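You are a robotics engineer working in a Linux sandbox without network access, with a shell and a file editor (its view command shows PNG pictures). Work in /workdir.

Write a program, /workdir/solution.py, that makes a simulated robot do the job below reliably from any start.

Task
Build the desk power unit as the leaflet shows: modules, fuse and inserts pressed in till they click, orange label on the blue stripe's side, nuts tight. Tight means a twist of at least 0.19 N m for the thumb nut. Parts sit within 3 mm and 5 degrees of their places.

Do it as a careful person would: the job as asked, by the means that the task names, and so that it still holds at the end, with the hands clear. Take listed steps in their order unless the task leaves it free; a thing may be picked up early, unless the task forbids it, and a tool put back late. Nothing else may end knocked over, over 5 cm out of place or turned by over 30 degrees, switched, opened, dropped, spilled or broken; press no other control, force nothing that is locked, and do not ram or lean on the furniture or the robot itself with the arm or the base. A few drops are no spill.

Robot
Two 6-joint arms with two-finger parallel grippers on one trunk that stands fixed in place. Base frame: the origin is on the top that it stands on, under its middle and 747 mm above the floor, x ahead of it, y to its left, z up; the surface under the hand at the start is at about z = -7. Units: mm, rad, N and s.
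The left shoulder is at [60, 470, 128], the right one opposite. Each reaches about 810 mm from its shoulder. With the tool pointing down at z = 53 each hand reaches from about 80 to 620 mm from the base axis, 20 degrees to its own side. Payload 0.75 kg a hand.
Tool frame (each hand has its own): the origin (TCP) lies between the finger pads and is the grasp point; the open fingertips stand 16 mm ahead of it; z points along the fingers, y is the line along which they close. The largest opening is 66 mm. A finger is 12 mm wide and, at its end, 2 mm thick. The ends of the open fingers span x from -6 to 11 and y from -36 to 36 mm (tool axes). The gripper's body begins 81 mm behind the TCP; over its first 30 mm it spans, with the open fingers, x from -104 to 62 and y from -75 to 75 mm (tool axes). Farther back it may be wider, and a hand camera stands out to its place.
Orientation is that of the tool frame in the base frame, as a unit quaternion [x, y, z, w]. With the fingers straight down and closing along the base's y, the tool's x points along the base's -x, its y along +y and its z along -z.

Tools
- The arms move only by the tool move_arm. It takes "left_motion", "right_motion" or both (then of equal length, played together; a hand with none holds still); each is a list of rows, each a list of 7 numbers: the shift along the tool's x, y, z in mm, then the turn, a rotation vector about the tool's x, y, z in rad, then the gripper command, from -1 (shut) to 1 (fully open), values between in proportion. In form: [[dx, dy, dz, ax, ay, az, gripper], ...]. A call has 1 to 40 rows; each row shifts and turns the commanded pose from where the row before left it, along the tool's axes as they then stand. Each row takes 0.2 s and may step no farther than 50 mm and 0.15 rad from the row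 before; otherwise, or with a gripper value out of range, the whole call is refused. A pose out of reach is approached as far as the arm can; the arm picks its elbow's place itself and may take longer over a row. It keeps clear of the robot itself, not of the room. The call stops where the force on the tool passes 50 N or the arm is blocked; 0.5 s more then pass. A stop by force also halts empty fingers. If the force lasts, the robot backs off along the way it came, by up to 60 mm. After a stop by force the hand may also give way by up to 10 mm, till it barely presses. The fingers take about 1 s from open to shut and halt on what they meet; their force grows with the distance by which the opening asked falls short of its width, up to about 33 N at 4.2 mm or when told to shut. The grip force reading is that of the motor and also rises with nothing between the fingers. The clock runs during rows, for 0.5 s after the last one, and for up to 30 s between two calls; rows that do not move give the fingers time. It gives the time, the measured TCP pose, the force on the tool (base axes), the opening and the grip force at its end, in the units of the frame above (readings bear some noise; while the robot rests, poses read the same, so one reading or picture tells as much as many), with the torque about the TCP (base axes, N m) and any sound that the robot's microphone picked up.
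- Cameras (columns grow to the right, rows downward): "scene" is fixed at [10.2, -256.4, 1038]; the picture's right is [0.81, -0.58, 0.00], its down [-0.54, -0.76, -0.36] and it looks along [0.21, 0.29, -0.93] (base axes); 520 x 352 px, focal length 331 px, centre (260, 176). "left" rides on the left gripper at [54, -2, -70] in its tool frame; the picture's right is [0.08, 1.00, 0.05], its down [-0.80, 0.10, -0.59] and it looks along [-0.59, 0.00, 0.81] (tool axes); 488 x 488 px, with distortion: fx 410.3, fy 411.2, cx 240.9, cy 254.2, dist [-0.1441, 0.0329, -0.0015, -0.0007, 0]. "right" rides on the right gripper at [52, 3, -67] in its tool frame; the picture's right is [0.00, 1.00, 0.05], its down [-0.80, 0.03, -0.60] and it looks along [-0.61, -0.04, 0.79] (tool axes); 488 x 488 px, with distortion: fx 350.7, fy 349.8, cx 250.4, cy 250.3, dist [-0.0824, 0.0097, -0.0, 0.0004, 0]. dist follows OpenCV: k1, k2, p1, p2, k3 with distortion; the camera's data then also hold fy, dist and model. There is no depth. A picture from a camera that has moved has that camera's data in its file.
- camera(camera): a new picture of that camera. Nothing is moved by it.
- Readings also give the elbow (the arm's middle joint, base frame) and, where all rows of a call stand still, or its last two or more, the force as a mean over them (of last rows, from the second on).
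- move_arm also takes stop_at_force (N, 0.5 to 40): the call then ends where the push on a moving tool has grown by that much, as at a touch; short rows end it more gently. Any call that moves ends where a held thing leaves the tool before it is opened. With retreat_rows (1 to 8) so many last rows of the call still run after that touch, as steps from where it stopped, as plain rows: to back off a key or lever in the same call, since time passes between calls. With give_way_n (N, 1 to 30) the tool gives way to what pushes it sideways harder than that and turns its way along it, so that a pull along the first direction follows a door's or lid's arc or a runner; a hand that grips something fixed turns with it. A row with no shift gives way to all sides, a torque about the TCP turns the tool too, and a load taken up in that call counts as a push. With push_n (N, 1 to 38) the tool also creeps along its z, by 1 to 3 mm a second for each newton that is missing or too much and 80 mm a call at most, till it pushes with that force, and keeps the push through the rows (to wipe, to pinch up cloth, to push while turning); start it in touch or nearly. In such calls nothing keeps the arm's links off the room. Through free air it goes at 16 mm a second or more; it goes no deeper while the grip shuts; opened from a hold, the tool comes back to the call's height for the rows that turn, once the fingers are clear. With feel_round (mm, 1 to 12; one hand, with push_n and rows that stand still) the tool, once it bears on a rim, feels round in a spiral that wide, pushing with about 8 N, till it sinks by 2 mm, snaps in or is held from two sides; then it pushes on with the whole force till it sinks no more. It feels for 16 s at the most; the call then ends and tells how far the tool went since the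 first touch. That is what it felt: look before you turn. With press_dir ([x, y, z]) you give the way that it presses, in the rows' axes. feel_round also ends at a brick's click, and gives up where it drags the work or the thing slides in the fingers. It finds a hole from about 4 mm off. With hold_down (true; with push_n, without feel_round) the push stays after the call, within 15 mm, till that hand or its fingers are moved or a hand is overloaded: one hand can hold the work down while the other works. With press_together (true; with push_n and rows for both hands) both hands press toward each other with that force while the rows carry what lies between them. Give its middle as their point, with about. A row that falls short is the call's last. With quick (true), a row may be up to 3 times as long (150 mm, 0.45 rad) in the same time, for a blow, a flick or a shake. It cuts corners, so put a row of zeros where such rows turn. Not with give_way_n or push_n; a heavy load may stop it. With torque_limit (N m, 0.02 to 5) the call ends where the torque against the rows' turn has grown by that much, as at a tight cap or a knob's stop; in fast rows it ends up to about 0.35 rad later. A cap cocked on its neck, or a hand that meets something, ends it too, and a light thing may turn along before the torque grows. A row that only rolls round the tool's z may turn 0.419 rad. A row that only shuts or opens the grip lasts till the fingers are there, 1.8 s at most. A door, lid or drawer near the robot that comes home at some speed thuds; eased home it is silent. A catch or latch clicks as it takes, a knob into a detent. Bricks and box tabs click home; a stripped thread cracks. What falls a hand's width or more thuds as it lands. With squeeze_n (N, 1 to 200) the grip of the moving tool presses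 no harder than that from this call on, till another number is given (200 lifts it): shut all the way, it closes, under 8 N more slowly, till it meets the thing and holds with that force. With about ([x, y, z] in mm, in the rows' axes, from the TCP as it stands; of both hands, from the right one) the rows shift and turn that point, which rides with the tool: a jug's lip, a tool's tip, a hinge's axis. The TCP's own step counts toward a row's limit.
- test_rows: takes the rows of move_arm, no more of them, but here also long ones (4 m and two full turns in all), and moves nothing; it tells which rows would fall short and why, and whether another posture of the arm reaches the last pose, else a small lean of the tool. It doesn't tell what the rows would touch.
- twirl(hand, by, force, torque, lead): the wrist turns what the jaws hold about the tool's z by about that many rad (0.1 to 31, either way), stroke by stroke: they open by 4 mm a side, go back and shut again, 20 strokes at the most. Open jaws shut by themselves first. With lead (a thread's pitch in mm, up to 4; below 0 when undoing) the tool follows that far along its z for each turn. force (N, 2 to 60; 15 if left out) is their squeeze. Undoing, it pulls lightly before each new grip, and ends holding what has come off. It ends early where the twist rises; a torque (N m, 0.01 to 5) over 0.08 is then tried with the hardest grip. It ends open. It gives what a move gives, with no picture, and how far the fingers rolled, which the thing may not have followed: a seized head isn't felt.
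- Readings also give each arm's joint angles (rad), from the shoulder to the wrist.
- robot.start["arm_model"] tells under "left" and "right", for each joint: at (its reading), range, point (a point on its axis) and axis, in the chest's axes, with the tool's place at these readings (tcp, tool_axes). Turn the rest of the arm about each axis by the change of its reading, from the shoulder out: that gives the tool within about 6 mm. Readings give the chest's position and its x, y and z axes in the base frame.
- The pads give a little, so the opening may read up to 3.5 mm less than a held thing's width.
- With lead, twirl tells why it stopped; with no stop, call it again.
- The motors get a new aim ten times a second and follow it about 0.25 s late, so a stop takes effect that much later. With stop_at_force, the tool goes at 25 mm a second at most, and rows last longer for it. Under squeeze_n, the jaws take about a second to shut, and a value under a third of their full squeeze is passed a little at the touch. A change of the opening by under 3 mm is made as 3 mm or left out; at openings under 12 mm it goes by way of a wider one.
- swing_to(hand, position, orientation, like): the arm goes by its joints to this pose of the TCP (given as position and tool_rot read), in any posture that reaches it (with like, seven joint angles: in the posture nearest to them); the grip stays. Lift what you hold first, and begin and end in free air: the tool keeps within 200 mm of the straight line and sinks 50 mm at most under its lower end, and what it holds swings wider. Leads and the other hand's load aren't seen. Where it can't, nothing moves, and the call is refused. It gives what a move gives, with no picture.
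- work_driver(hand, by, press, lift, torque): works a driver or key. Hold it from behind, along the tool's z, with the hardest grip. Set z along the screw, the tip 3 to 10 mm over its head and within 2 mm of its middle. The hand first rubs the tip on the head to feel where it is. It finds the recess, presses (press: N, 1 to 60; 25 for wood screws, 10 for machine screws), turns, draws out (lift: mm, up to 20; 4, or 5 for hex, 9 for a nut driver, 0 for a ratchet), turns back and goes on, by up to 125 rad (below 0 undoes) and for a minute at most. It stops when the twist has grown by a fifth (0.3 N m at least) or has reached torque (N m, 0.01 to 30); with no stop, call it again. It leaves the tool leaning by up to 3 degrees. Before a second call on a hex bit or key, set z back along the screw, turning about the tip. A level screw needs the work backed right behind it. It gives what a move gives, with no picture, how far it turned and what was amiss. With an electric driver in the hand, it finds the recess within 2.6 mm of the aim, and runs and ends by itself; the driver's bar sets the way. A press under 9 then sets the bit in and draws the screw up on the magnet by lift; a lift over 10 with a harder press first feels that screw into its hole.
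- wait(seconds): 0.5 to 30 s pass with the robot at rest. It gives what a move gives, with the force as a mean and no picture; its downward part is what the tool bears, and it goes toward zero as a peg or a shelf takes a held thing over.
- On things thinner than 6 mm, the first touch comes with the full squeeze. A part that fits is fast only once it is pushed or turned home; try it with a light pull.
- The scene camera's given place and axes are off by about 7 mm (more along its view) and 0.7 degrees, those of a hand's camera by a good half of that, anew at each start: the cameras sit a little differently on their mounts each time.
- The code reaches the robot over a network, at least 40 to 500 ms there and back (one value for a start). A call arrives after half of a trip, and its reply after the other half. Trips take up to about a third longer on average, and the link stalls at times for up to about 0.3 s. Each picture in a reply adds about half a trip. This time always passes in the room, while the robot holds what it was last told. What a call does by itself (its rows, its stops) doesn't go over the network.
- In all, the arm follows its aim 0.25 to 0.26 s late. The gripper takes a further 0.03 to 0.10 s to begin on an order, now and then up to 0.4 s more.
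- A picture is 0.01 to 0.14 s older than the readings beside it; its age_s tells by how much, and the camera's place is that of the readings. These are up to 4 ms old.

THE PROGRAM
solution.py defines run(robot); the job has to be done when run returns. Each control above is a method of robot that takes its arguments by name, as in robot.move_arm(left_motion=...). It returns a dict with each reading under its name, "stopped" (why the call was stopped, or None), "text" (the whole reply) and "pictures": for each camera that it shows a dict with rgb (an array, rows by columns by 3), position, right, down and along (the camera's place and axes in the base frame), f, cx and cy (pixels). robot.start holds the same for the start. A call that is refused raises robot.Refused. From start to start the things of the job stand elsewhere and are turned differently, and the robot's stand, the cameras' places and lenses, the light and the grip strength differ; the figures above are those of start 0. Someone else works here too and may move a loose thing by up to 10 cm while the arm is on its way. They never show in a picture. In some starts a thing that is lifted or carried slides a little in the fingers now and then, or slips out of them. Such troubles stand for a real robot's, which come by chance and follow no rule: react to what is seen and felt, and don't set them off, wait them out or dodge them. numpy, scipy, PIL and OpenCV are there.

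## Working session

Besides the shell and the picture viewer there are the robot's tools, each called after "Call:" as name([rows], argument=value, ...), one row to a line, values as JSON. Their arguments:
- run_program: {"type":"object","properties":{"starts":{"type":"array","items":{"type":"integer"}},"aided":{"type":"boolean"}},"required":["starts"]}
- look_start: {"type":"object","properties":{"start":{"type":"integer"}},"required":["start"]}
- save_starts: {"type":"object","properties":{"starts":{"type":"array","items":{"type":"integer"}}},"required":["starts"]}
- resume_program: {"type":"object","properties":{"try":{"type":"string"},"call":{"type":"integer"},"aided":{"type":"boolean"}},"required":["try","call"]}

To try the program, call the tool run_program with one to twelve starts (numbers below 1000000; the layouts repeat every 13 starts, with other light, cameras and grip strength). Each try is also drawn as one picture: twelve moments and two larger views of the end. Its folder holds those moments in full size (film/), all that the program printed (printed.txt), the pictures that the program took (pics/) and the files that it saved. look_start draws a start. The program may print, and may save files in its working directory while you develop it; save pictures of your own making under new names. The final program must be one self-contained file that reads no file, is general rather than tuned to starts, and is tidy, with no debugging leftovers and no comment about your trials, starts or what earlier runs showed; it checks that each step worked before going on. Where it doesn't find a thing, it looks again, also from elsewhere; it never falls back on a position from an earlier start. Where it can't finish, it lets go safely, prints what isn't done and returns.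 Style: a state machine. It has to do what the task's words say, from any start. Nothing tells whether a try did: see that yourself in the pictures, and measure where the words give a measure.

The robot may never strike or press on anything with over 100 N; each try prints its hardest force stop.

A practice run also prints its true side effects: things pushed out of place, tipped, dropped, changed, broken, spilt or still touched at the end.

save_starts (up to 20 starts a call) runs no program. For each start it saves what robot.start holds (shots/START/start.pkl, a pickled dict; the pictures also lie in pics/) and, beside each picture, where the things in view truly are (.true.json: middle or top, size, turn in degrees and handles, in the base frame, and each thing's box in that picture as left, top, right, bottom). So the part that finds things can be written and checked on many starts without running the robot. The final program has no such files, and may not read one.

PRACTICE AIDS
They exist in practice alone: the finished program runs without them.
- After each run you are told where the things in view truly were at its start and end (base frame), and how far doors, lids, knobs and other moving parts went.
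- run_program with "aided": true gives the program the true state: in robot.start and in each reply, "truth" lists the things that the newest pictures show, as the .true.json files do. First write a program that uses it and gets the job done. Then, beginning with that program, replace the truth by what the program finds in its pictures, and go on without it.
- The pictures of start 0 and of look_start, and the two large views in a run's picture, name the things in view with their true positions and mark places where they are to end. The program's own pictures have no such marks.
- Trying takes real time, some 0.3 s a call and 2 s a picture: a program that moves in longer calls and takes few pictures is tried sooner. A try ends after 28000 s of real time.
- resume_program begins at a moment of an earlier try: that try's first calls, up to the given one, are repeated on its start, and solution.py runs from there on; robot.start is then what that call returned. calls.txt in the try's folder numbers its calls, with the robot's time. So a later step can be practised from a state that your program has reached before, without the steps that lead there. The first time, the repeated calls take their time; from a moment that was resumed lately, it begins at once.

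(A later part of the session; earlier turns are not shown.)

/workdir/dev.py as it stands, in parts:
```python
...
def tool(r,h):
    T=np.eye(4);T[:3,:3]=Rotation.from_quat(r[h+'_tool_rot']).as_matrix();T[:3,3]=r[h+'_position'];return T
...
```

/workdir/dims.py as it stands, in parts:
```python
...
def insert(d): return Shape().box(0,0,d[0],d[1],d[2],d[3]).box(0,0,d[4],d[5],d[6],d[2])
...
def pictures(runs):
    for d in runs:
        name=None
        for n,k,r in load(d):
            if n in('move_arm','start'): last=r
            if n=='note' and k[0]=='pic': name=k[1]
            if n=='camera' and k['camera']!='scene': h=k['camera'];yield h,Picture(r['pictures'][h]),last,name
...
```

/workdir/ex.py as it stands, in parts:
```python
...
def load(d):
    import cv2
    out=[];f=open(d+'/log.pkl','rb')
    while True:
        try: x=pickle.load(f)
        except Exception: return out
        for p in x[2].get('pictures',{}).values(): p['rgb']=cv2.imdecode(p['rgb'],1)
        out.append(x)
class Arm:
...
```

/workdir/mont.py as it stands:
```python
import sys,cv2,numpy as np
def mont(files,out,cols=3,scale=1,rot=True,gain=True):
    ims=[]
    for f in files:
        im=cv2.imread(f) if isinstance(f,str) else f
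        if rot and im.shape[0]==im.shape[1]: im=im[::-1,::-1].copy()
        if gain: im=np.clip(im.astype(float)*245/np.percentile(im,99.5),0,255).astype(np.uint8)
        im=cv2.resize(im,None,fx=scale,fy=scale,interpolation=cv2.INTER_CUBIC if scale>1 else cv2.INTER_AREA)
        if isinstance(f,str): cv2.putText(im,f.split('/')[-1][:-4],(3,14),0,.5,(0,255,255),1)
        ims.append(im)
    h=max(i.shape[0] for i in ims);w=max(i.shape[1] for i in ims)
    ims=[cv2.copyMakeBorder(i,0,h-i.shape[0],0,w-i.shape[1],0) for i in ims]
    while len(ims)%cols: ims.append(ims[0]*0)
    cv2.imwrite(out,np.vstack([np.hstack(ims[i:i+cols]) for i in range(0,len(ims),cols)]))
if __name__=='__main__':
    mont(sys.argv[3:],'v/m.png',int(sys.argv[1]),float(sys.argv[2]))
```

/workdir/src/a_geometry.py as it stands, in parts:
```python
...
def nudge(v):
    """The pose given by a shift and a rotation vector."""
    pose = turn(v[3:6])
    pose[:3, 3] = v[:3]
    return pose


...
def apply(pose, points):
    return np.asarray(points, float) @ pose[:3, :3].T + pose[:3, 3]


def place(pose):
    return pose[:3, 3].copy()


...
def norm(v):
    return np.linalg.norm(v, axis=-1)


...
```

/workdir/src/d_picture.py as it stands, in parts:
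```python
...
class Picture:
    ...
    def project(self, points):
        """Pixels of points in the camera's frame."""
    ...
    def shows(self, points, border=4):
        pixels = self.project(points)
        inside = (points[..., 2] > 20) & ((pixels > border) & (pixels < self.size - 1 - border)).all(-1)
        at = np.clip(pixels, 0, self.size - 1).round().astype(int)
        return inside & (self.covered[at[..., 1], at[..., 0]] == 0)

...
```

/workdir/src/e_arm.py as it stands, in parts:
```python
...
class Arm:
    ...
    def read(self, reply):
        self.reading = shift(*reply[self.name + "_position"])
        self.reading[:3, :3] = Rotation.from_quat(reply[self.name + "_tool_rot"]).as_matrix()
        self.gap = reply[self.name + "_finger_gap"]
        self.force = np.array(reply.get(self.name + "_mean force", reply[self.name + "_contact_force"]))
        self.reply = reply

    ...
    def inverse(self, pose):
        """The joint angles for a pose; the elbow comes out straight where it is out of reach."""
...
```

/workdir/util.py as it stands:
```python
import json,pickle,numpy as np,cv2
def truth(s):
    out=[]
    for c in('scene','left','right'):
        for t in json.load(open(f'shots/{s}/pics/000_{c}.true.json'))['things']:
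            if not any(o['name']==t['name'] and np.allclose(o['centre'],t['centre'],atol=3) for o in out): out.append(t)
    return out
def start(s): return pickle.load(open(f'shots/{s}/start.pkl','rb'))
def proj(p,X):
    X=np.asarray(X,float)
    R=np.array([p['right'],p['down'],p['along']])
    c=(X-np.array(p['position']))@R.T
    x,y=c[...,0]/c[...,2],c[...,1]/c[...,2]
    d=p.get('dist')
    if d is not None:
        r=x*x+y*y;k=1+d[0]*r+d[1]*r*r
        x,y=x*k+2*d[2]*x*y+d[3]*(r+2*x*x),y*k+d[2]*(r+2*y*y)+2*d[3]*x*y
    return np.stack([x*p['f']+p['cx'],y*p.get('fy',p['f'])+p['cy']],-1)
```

View /workdir/v/m.png

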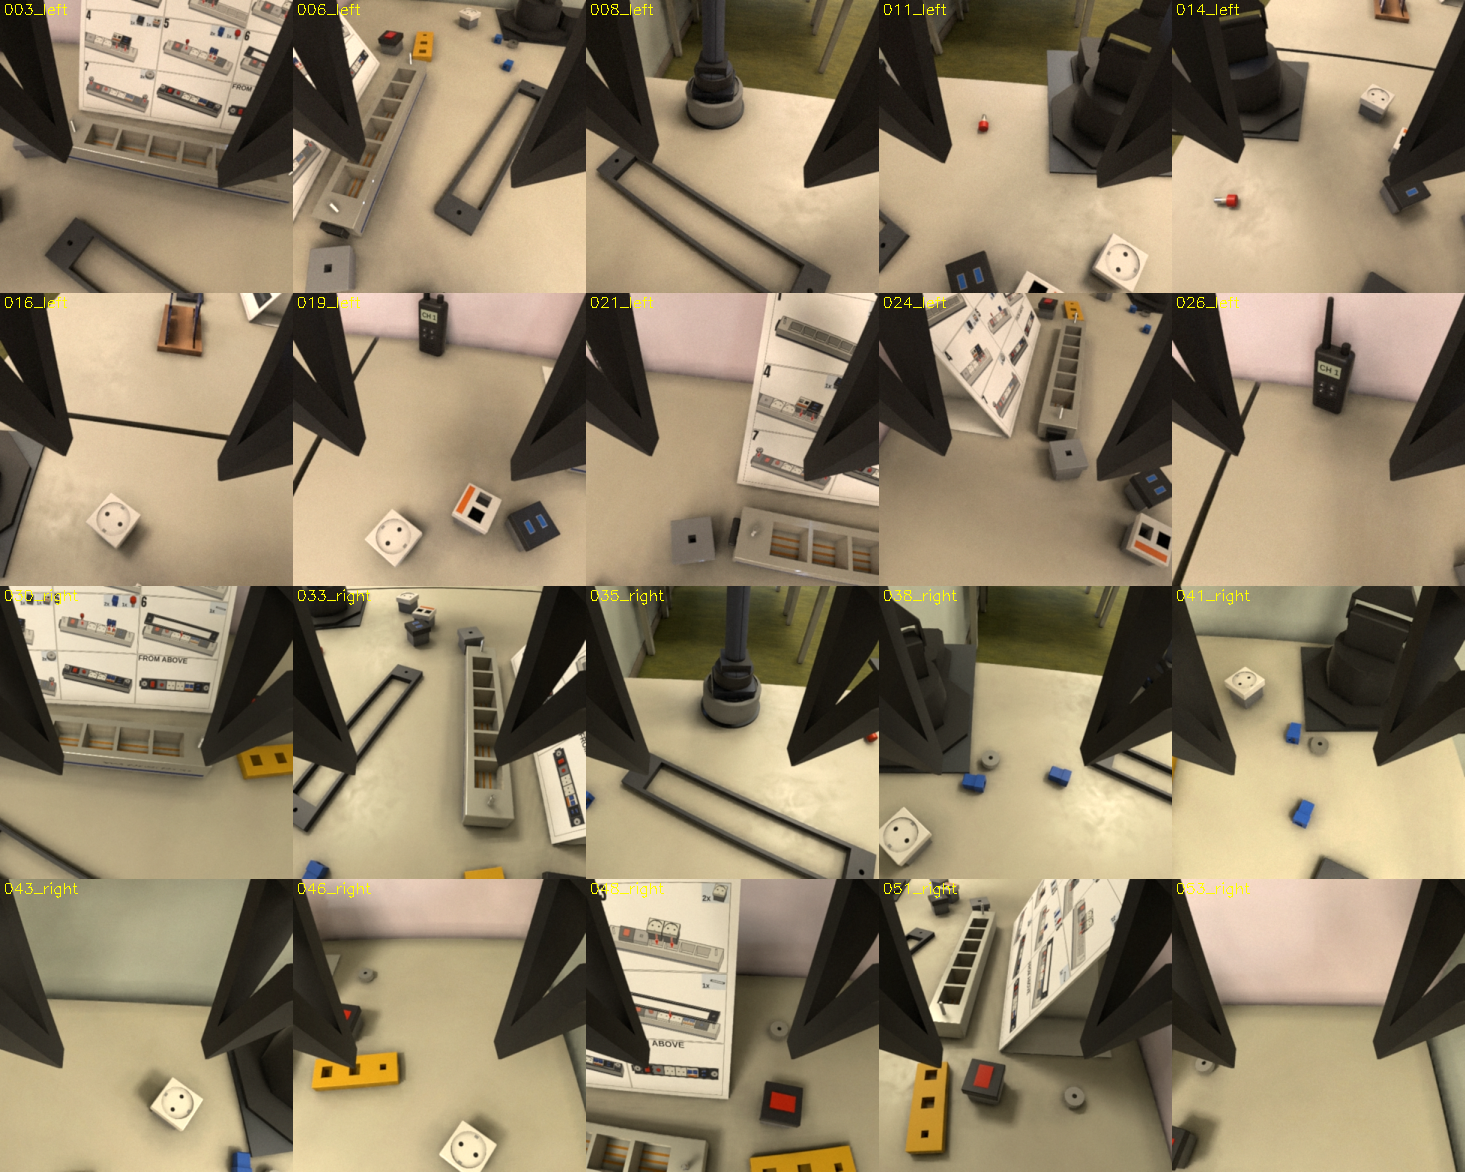

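```bash
cd /workdir
cat > /tmp/a.py <<'E'
import sys;sys.path.insert(0,'/workdir')
from dev import *
L=load('runs/011_start1')
class R: start=L[0][2]
a=Arm(R,'right');cmd=a.reading.copy();rows=[]
for n,k,r in L:
    if n=='move_arm' and 'right_motion' in k:
        for row in k['right_motion']: cmd=cmd@nudge(np.array(row[:6]))
        a.read(r);rows.append((len(k['right_motion']),a.inverse(cmd)/DEG,a.joints/DEG,r['time']))
for p,r in list(zip(rows,rows[1:]))[-36:]: print('%2d'%r[0],'dcmd',r[1]-p[1],'dq',r[2]-p[2],'lag',r[1]-r[2])
print(L[-1][2]['text'])
E
python3 /tmp/a.py
```

```text
13 dcmd [ 36.77  54.72 -47.05   0.32  -5.91  36.49] dq [ 37.71  54.07 -46.3   -0.36  -6.01  37.62] lag [ 0.24  0.48 -0.61 -0.23 -0.07  0.03]
10 dcmd [ 0.11 -1.31 -1.64  0.39  1.64 -0.39] dq [ 0.19  0.14 -2.06  0.07  1.83 -0.28] lag [ 0.17 -0.96 -0.19  0.09 -0.25 -0.08]
 5 dcmd [-0.34 -0.01  0.61  0.17 -0.46  0.36] dq [ 0.01 -0.05  0.06  0.14 -0.2   0.23] lag [-0.18 -0.92  0.36  0.13 -0.51  0.04]
 3 dcmd [-0.14 -0.18  0.33  0.01 -0.31 -0.39] dq [-0.18 -0.04  0.11  0.13 -0.25 -0.3 ] lag [-0.14 -1.06  0.58  0.01 -0.57 -0.05]
 3 dcmd [-0.02 -0.21  0.34  0.03 -0.18  0.36] dq [-0.12 -0.03  0.63  0.12 -0.37  0.1 ] lag [-0.03 -1.24  0.29 -0.08 -0.38  0.22]
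 4 dcmd [ 0.29 -0.37  0.04 -0.34 -0.15 -0.02] dq [ 0.03 -0.48  0.35 -0.33 -0.38  0.05] lag [ 0.22 -1.12 -0.02 -0.09 -0.15  0.15]
10 dcmd [ 0.    1.57  2.32 -0.   -2.64  0.01] dq [ 0.09 -0.07  2.23 -0.14 -2.55  0.12] lag [ 0.13  0.52  0.07  0.05 -0.24  0.04]
 9 dcmd [-0.26 -0.5  -1.23  0.65  1.85 -0.5 ] dq [-0.04 -0.05 -1.5   0.51  2.21 -0.2 ] lag [-0.09  0.07  0.34  0.19 -0.61 -0.26]
12 dcmd [ 0.46 -1.35 -1.    0.03  0.76  0.48] dq [ 0.18  0.09 -0.65  0.09  0.63  0.07] lag [ 0.19 -1.36 -0.01  0.13 -0.48  0.16]
 5 dcmd [ 0.08 -0.11  0.61 -0.37 -0.02  0.18] dq [ 0.11 -0.35  0.32 -0.37 -0.24  0.25] lag [ 0.16 -1.13  0.27  0.12 -0.25  0.09]
 9 dcmd [ 0.08  1.33 -0.05  0.35 -0.41  0.06] dq [ 0.09 -0.03  0.34  0.07 -0.4   0.2 ] lag [ 0.15  0.23 -0.12  0.4  -0.26 -0.05]
 5 dcmd [-0.02 -0.02 -0.73 -0.33  0.43 -0.38] dq [ 0.02 -0.02 -0.22  0.07  0.14 -0.45] lag [ 0.12  0.23 -0.62  0.01  0.02  0.01]
 5 dcmd [-0.28  0.    0.64  0.34 -0.01  0.47] dq [ 0.02 -0.03  0.05  0.19  0.11  0.35] lag [-0.18  0.26 -0.03  0.16 -0.1   0.14]
 8 dcmd [ 0.    0.34  2.3   0.   -2.99 -0.01] dq [-0.15  0.04  2.2   0.15 -2.83  0.05] lag [-0.03  0.57  0.07  0.01 -0.25  0.08]
 9 dcmd [-0.28 -0.15 -1.78 -0.66  2.23 -0.77] dq [-0.2   0.11 -2.3  -0.66  2.7  -0.72] lag [-0.1   0.3   0.59  0.01 -0.72  0.02]
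 6 dcmd [ 0.33 -0.01 -0.65  0.52  0.42  0.61] dq [-0.05 -0.03  0.12  0.41 -0.08  0.38] lag [ 0.28  0.32 -0.18  0.11 -0.23  0.25]
 4 dcmd [ 0.12 -0.02 -0.09 -0.33  0.05  0.01] dq [ 0.17  0.   -0.06 -0.23  0.18  0.3 ] lag [ 0.23  0.31 -0.22  0.01 -0.35 -0.04]
 3 dcmd [ 0.03 -0.   -0.08 -0.   -0.42 -0.44] dq [ 0.06 -0.04 -0.08 -0.04 -0.61 -0.17] lag [ 0.2   0.35 -0.22  0.04 -0.16 -0.31]
 6 dcmd [-0.23 -0.    0.68  0.34  0.79 -0.03] dq [-0.01  0.    0.26  0.19  0.44 -0.36] lag [-0.03  0.34  0.2   0.19  0.19  0.02]
 6 dcmd [-0.1  -0.02 -0.74  0.02 -0.39  0.46] dq [ 0.01  0.04 -0.5   0.04  0.21  0.35] lag [-0.14  0.29 -0.04  0.17 -0.42  0.14]
 8 dcmd [ 0.    0.33  2.92  0.   -2.65 -0.  ] dq [ 0.    0.13  2.46  0.   -2.59  0.34] lag [-0.14  0.48  0.42  0.17 -0.47 -0.21]
 9 dcmd [-0.26 -0.37 -1.67 -0.39  1.97 -0.89] dq [-0.23 -0.18 -1.48 -0.32  1.71 -1.  ] lag [-0.18  0.29  0.23  0.1  -0.21 -0.1 ]
11 dcmd [-0.06 -1.33 -1.07  0.45  0.8   0.57] dq [ 0.03 -0.   -0.49  0.19  0.63  0.47] lag [-0.26 -1.04 -0.35  0.37 -0.04 -0.  ]
 4 dcmd [-0.09 -0.06 -0.12 -0.01 -0.38 -0.36] dq [-0.24 -0.03 -0.23  0.27 -0.11 -0.37] lag [-0.11 -1.07 -0.24  0.08 -0.31  0.01]
 5 dcmd [ 0.25  0.01  0.64 -0.34  0.5   0.42] dq [-0.01  0.09 -0.06 -0.11  0.31  0.45] lag [ 0.16 -1.14  0.45 -0.14 -0.13 -0.02]
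 4 dcmd [ 0.15 -0.02 -0.01 -0.13 -0.39 -0.43] dq [ 0.22 -0.01  0.09 -0.41 -0.1   0.02] lag [ 0.09 -1.15  0.35  0.14 -0.42 -0.46]
 3 dcmd [ 0.01 -0.07  0.01  0.4  -0.06 -0.1 ] dq [-0.   -0.09  0.12  0.16 -0.05 -0.36] lag [ 0.1  -1.13  0.24  0.38 -0.43 -0.21]
10 dcmd [ 0.01  1.6   2.27 -0.   -2.62  0.  ] dq [ 0.04  0.09  1.83  0.34 -2.38 -0.1 ] lag [ 0.07  0.38  0.69  0.04 -0.67 -0.1 ]
 9 dcmd [-0.26 -0.24 -1.44 -0.5   1.95  0.6 ] dq [-0.15 -0.08 -0.71 -0.57  1.37  0.48] lag [-0.04  0.22 -0.04  0.1  -0.09  0.03]
12 dcmd [ 0.47 -1.34 -1.12  0.46  0.98  0.02] dq [ 0.32 -0.01 -0.77  0.12  1.01  0.42] lag [ 0.11 -1.11 -0.39  0.44 -0.12 -0.37]
 4 dcmd [-0.22 -0.01 -0.    0.01 -0.44 -0.55] dq [-0.04  0.02 -0.63  0.31 -0.02 -0.64] lag [-0.07 -1.15  0.24  0.15 -0.55 -0.28]
12 dcmd [-0.1   1.55  0.66 -0.01  0.86  0.39] dq [-0.01  0.18  0.83  0.03  0.7   0.33] lag [-0.15  0.22  0.06  0.11 -0.39 -0.22]
12 dcmd [-0.07 -1.34 -0.96 -0.35 -0.91 -0.42] dq [-0.02 -0.07 -0.72 -0.42 -0.79 -0.34] lag [-0.2  -1.05 -0.17  0.17 -0.51 -0.3 ]
11 dcmd [0.24 1.33 0.71 0.46 0.76 0.47] dq [-0.01 -0.11  0.33  0.4   0.22  0.19] lag [ 0.05  0.39  0.2   0.23  0.04 -0.02]
 8 dcmd [ 0.    0.35  2.29  0.   -2.98 -0.  ] dq [ 0.03  0.49  1.79 -0.04 -2.03  0.03] lag [ 0.03  0.24  0.71  0.28 -0.92 -0.06]
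 9 dcmd [-0.37 -0.68 -1.52 -0.33  1.47 -0.45] dq [-0.05 -0.49 -1.13 -0.31  1.25 -0.25] lag [-0.29  0.05  0.31  0.25 -0.7  -0.26]
time: 157.4
left_position: [298.3, 400.7, 242.6]
left_tool_rot: [-0.003, 1.0, 0.001, 0.006]
left_contact_force: [5.0, -1.9, 4.3]
left_ft_torque: [-0.02, 0.16, -0.03]
left_finger_gap: 65.9
left_gripper_force: 0.1
left_joint angles: [0.288, -0.372, 0.0, 1.899, -0.005, 1.604, 0.291]
left_elbow: [9.1, 485.0, 428.9]
right_position: [359.4, -60.7, 126.2]
right_tool_rot: [-0.002, 1.0, -0.004, 0.0]
right_contact_force: [-4.6, -6.6, -2.4]
right_ft_torque: [0.13, -0.18, -0.04]
right_finger_gap: 65.9
right_gripper_force: 0.0
right_joint angles: [0.941, 0.557, 0.0, 1.096, -0.003, 1.494, 0.935]
right_elbow: [182.9, -301.2, 351.0]
right joints allow a turn about the tool's z of: [2.094, -3.84]
chest position: [-0.1, 0.0, 128.1]
chest axes: [[1.0, 0.0, 0.0], [0.0, 1.0, 0.0], [0.0, 0.0, 1.0]]
```

```bash
cd /workdir; cat > /tmp/a.py <<'E'
import sys;sys.path.insert(0,'/workdir')
from dev import *
L=load('runs/011_start1')
class R: start=L[0][2]
a=Arm(R,'right');cmd=a.reading.copy();rows=[]
for n,k,r in L:
    if n=='move_arm' and 'right_motion' in k:
        for row in k['right_motion']: cmd=cmd@nudge(np.array(row[:6]))
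        a.read(r);q=np.delete(r['right_joint angles'],2);rows.append((len(k['right_motion']),a.inverse(cmd)/DEG,q/DEG,(a.joints-q)/DEG,place(cmd)-place(a.reading),r['left_joint angles'],r['left_tool_rot'],r['left_position']))
for p,r in list(zip(rows,rows[1:]))[-36:-12]: print('%2d'%r[0],'dc',(r[1]-p[1])[[1,2,4]],'dq',(r[2]-p[2])[[1,2,4]],'lag',(r[1]-r[2])[[1,2,4]],r[4])
print(np.std([r[3] for r in rows],0),np.std([r[5] for r in rows[-30:]],0)/DEG,np.std([r[6] for r in rows[-30:]],0)*2/DEG,np.std([r[7] for r in rows[-30:]],0))
E
python3 /tmp/a.py; cat runs/010_start0/solution.py
```

```text
13 dc [ 54.72 -47.05  -5.91] dq [ 54.09 -46.29  -6.13] lag [ 0.48 -0.62 -0.02] [ 0.47  2.88 -1.1 ]
10 dc [-1.31 -1.64  1.64] dq [ 0.11 -1.95  1.83] lag [-0.94 -0.31 -0.21] [-0.6   2.25  9.59]
 5 dc [-0.01  0.61 -0.46] dq [-0.11  0.   -0.11] lag [-0.83  0.3  -0.56] [ 1.14 -0.4   6.36]
 3 dc [-0.18  0.33 -0.31] dq [ 0.    0.   -0.23] lag [-1.01  0.63 -0.64] [ 0.78 -0.95  6.44]
 3 dc [-0.21  0.34 -0.18] dq [ 0.    0.63 -0.4 ] lag [-1.22  0.34 -0.42] [ 0.54 -0.23  9.51]
 4 dc [-0.37  0.04 -0.15] dq [-0.52  0.52 -0.46] lag [-1.07 -0.13 -0.11] [-1.07  1.33 10.08]
10 dc [ 1.57  2.32 -2.64] dq [ 0.    2.06 -2.52] lag [ 0.5   0.13 -0.24] [-0.82  1.15 -5.02]
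 9 dc [-0.5  -1.23  1.85] dq [-0.06 -1.49  2.29] lag [ 0.05  0.39 -0.68] [ 0.56  0.57 -2.42]
12 dc [-1.35 -1.    0.76] dq [ 0.   -0.52  0.52] lag [-1.3  -0.1  -0.44] [-0.83  2.49 12.21]
 5 dc [-0.11  0.61 -0.02] dq [-0.29  0.34 -0.29] lag [-1.12  0.17 -0.17] [-1.71  0.84  8.54]
 9 dc [ 1.33 -0.05 -0.41] dq [ 0.    0.29 -0.34] lag [ 0.21 -0.17 -0.24] [-1.44  2.71 -1.48]
 5 dc [-0.02 -0.73  0.43] dq [ 0.   -0.29  0.23] lag [ 0.19 -0.61 -0.04] [0.45 2.52 1.21]
 5 dc [ 0.    0.64 -0.01] dq [0.   0.   0.11] lag [ 0.19  0.03 -0.17] [ 1.11 -0.22 -2.19]
 8 dc [ 0.34  2.3  -2.99] dq [ 0.    2.18 -2.81] lag [ 0.53  0.15 -0.34] [ 0.44  0.29 -5.39]
 9 dc [-0.15 -1.78  2.23] dq [ 0.   -2.12  2.46] lag [ 0.38  0.49 -0.58] [ 0.82 -0.33 -5.78]
 6 dc [-0.01 -0.65  0.42] dq [0.   0.11 0.  ] lag [ 0.38 -0.27 -0.16] [-1.45  2.92 -1.92]
 4 dc [-0.02 -0.09  0.05] dq [ 0.   -0.11  0.11] lag [ 0.36 -0.25 -0.22] [-0.45  2.88 -1.6 ]
 3 dc [-0.   -0.08 -0.42] dq [ 0.06 -0.17 -0.4 ] lag [ 0.3  -0.16 -0.24] [-0.72  2.28 -1.95]
 6 dc [-0.    0.68  0.79] dq [-0.06  0.29  0.4 ] lag [0.36 0.23 0.15] [-1.15 -0.91 -4.05]
 6 dc [-0.02 -0.74 -0.39] dq [ 0.06 -0.4   0.11] lag [ 0.28 -0.11 -0.36] [ 1.5   0.92 -2.35]
 8 dc [ 0.33  2.92 -2.65] dq [ 0.11  2.52 -2.58] lag [ 0.49  0.3  -0.43] [ 0.45 -0.57 -6.47]
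 9 dc [-0.37 -1.67  1.97] dq [-0.17 -1.6   1.66] lag [ 0.29  0.23 -0.12] [ 0.87 -0.87 -3.78]
11 dc [-1.33 -1.07  0.8 ] dq [ 0.   -0.52  0.8 ] lag [-1.04 -0.33 -0.12] [ 1.66  0.45 11.05]
 4 dc [-0.06 -0.12 -0.38] dq [ 0.   -0.29 -0.11] lag [-1.1  -0.16 -0.38] [ 1.65  1.07 10.79]
[0.05 0.06 0.08 0.06 0.07 0.06] [0. 0. 0. 0. 0. 0. 0.] [0. 0. 0. 0.] [0. 0. 0.]
import sys; sys.path.insert(0,'/workdir')
from ex import *
np.set_printoptions(precision=2,suppress=True,linewidth=170)
def run(robot):
    robot=Log(robot)
    A={h:Arm(robot,h) for h in('left','right')}
    A['left'].joint([300,470,250],DOWN)
    a=A['right'];a.joint([360,-60,140],DOWN,rest=3)
    q0=ik('right',*a.cmd);p0=a.cmd[0]
    f=open('out.txt','w')
    def show(t): print(t,a.cmd[0]-p0,a.pose()[0]-p0,np.degrees(a.q()-q0),a.r['right_contact_force'],file=f)
    for i in range(8): a.play([(p0+[0,0,.02*(i%2)],DOWN)]);show('tiny')
    for i in range(8): a.play([(p0,DOWN@Rz(.03*(i%2)))]);show('roll')
    for i in range(14): a.play([(p0+[0,0,-.5*i],DOWN)]);show('z')
    for i in range(10): a.play([(p0+[0,0,-6.5-i-t],DOWN) for t in(.25,.5,.75,1,1,1)]);show('slowz')
    f.close()
```

```bash
cd /workdir; cut -c1-95 runs/010_start0/out.txt | awk 'NR%1==0' | sed 's/  */ /g' | sed -n '5,40p'
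```

```text
tiny [0. 0. 0.] [-0.1 -1.9 1.7] [-0.12 -0.18 0.03 -0. 0.46 -0.12] [-5.6, -8.7, -1.2]
tiny [0. 0. 0.02] [-0.1 -1.9 1.7] [-0.12 -0.18 0.03 -0. 0.46 -0.12] [-7.7, -8.9, -1.4]
tiny [0. 0. 0.] [-0.1 -1.9 1.7] [-0.12 -0.18 0.03 -0. 0.46 -0.12] [-6.1, -9.3, -1.5]
tiny [0. 0. 0.02] [-0.1 -1.9 1.7] [-0.12 -0.18 0.03 -0. 0.46 -0.12] [-6.4, -9.9, -1.6]
roll [0. 0. 0.] [-0.1 -1.9 1.7] [-0.12 -0.18 0.03 -0. 0.46 -0.12] [-5.9, -9.3, -2.2]
roll [0. 0. 0.] [ 0.4 -1. 1.7] [-0.12 -0.18 0.03 -0. 0.06 1.6 ] [-3.1, -4.9, -0.1]
roll [0. 0. 0.] [ 0.4 -0.4 0.9] [-0.12 -0.07 -0.03 -0. 0.06 0.4 ] [-7.4, -9.9, -2.9]
roll [0. 0. 0.] [ 0.7 -0.1 1.2] [-0.12 -0.01 -0.26 -0. 0.24 1.48] [-4.7, -6.7, -2.0]
roll [0. 0. 0.] [ 0.7 -0.1 1.2] [-0.12 -0.01 -0.26 -0. 0.24 0.17] [-4.4, -6.5, -1.4]
roll [0. 0. 0.] [ 0.7 -0. 1.2] [-0.12 -0.01 -0.26 -0. 0.24 1.71] [-0.5, 0.5, 1.3]
roll [0. 0. 0.] [ 0.7 -0. 1.2] [-0.12 -0.01 -0.26 -0. 0.24 0.28] [0.5, 0.4, 0.9]
roll [0. 0. 0.] [ 0.7 -0. 1.2] [-0.12 -0.01 -0.26 -0. 0.24 1.71] [-0.2, 0.5, 1.2]
z [0. 0. 0.] [ 0.7 -0.1 1.2] [-0.12 -0.01 -0.26 -0. 0.24 0.11] [0.1, 0.5, 0.8]
z [ 0. 0. -0.5] [ 0.7 -0.1 1.2] [-0.12 -0.01 -0.26 -0. 0.24 0.11] [0.6, 1.1, 1.2]
z [ 0. 0. -1.] [ 0.7 -0.1 1.2] [-0.12 -0.01 -0.26 -0. 0.24 0.11] [-3.0, -4.1, -0.3]
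z [ 0. 0. -1.5] [ 0.7 -0.1 1.2] [-0.12 -0.01 -0.26 -0. 0.24 0.11] [-3.4, -3.9, -0.2]
z [ 0. 0. -2.] [ 0.7 -0. 1.2] [-0.12 -0.01 -0.26 -0. 0.12 0.11] [-0.4, -0.9, 1.4]
z [ 0. 0. -2.5] [ 0.7 -0. 1.2] [-0.12 -0.01 -0.26 -0. 0.12 0.11] [-0.8, -1.4, 2.2]
z [ 0. 0. -3.] [1.1 0.1 1.6] [-0.12 -0.01 -0.26 -0. 0.06 0.11] [0.8, -0.3, 2.1]
z [ 0. 0. -3.5] [1.2 0.3 1.5] [-0.12 -0.01 -0.26 -0. -0.05 0.11] [2.2, 2.7, 3.7]
z [ 0. 0. -4.] [ 0.6 -0.4 -0.7] [-0.12 -0.01 0.14 -0. -0.17 0.11] [3.0, 4.2, 3.6]
z [ 0. 0. -4.5] [ 0.7 -0.4 -1.6] [-0.12 -0.01 0.37 -0. -0.34 0.11] [2.3, 3.8, 2.9]
z [ 0. 0. -5.] [ 0.7 -0.4 -1.6] [-0.12 -0.01 0.37 -0. -0.34 0.11] [2.4, 3.1, 3.0]
z [ 0. 0. -5.5] [ 0.7 -0.4 -1.7] [-0.12 -0.01 0.37 -0. -0.34 0.11] [-0.7, -1.5, 1.1]
z [ 0. 0. -6.] [ 0.7 -0.4 -1.7] [-0.12 -0.01 0.37 -0. -0.34 0.11] [-0.3, -0.9, 1.7]
z [ 0. 0. -6.5] [ 1.1 0.1 -1.7] [-0.12 -0.01 0.37 -0. -0.57 0.11] [1.0, 2.0, 3.0]
slowz [ 0. 0. -7.5] [ 1.1 0.2 -3.1] [-0.12 -0.01 0.54 -0. -0.74 0.11] [2.0, 2.8, 3.2]
slowz [ 0. 0. -8.5] [ 0.9 0.2 -3.7] [-0.12 -0.01 0.66 -0. -0.85 0.11] [1.9, 2.5, 2.4]
slowz [ 0. 0. -9.5] [ 0.8 0.1 -4.4] [-0.12 -0.01 0.83 -0. -1.08 0.11] [2.2, 2.4, 2.9]
slowz [ 0. 0. -10.5] [ 0.8 0.1 -4.4] [-0.12 -0.01 0.83 -0. -1.08 0.11] [-1.6, -1.3, 3
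slowz [ 0. 0. -11.5] [ 1.2 0.2 -5.2] [-0.12 -0.01 0.94 -0. -1.25 0.11] [1.1, 2.0, 3.1
slowz [ 0. 0. -12.5] [ 1.3 0.4 -5.8] [-0.12 -0.01 1.06 -0. -1.48 0.11] [1.0, 2.1, 3.0
slowz [ 0. 0. -13.5] [ 1.3 0.5 -6.2] [-0.12 -0.01 1.17 -0. -1.54 0.11] [1.3, 1.7, 3.5
slowz [ 0. 0. -14.5] [ 1.4 0.2 -6.8] [-0.12 -0.01 1.23 -0. -1.66 0.11] [0.3, 1.3, 3.9
slowz [ 0. 0. -15.5] [ 1.4 0.5 -7.4] [-0.12 -0.01 1.46 -0. -1.88 0.11] [1.0, 1.9, 2.9
slowz [ 0. 0. -16.5] [ 1.3 0.5 -8.2] [-0.12 -0.01 1.58 -0. -1.94 0.11] [0.8, 2.0, 3.2
```

```bash
cd /workdir; cat > /tmp/a.py <<'E'
import sys;sys.path.insert(0,'/workdir')
from dims import *
PP=list(pictures(['runs/004_start0']));T=util.truth(0);ims=[];cnt={}
for h,p,r,n in PP:
    if n is None or n not in K or n in('socket trough','cover frame'): continue
    H=tool(r,h);t=min((t for t in T if t['name']==n),key=lambda t:norm(place(H)-t['centre']))
    c=apply(inv(p.pose),t['centre'])
    if not p.shows(c,30): continue
    cnt[n]=cnt.get(n,0)+1
    if cnt[n]>{'network insert':6,'thumb nut':3,'fuse carrier':3}.get(n,1): continue
    u=p.project(c);rad=int(max(t['size'])*400/c[2]*.9+25)
    ims.append(cv2.resize(cv2.getRectSubPix(p.rgb,(2*rad,2*rad),tuple(u)),(260,260),interpolation=cv2.INTER_CUBIC)[:,:,::-1])
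mont(ims,'v/m.png',6,1)
E
python3 /tmp/a.py
```

```text
(no output)
```

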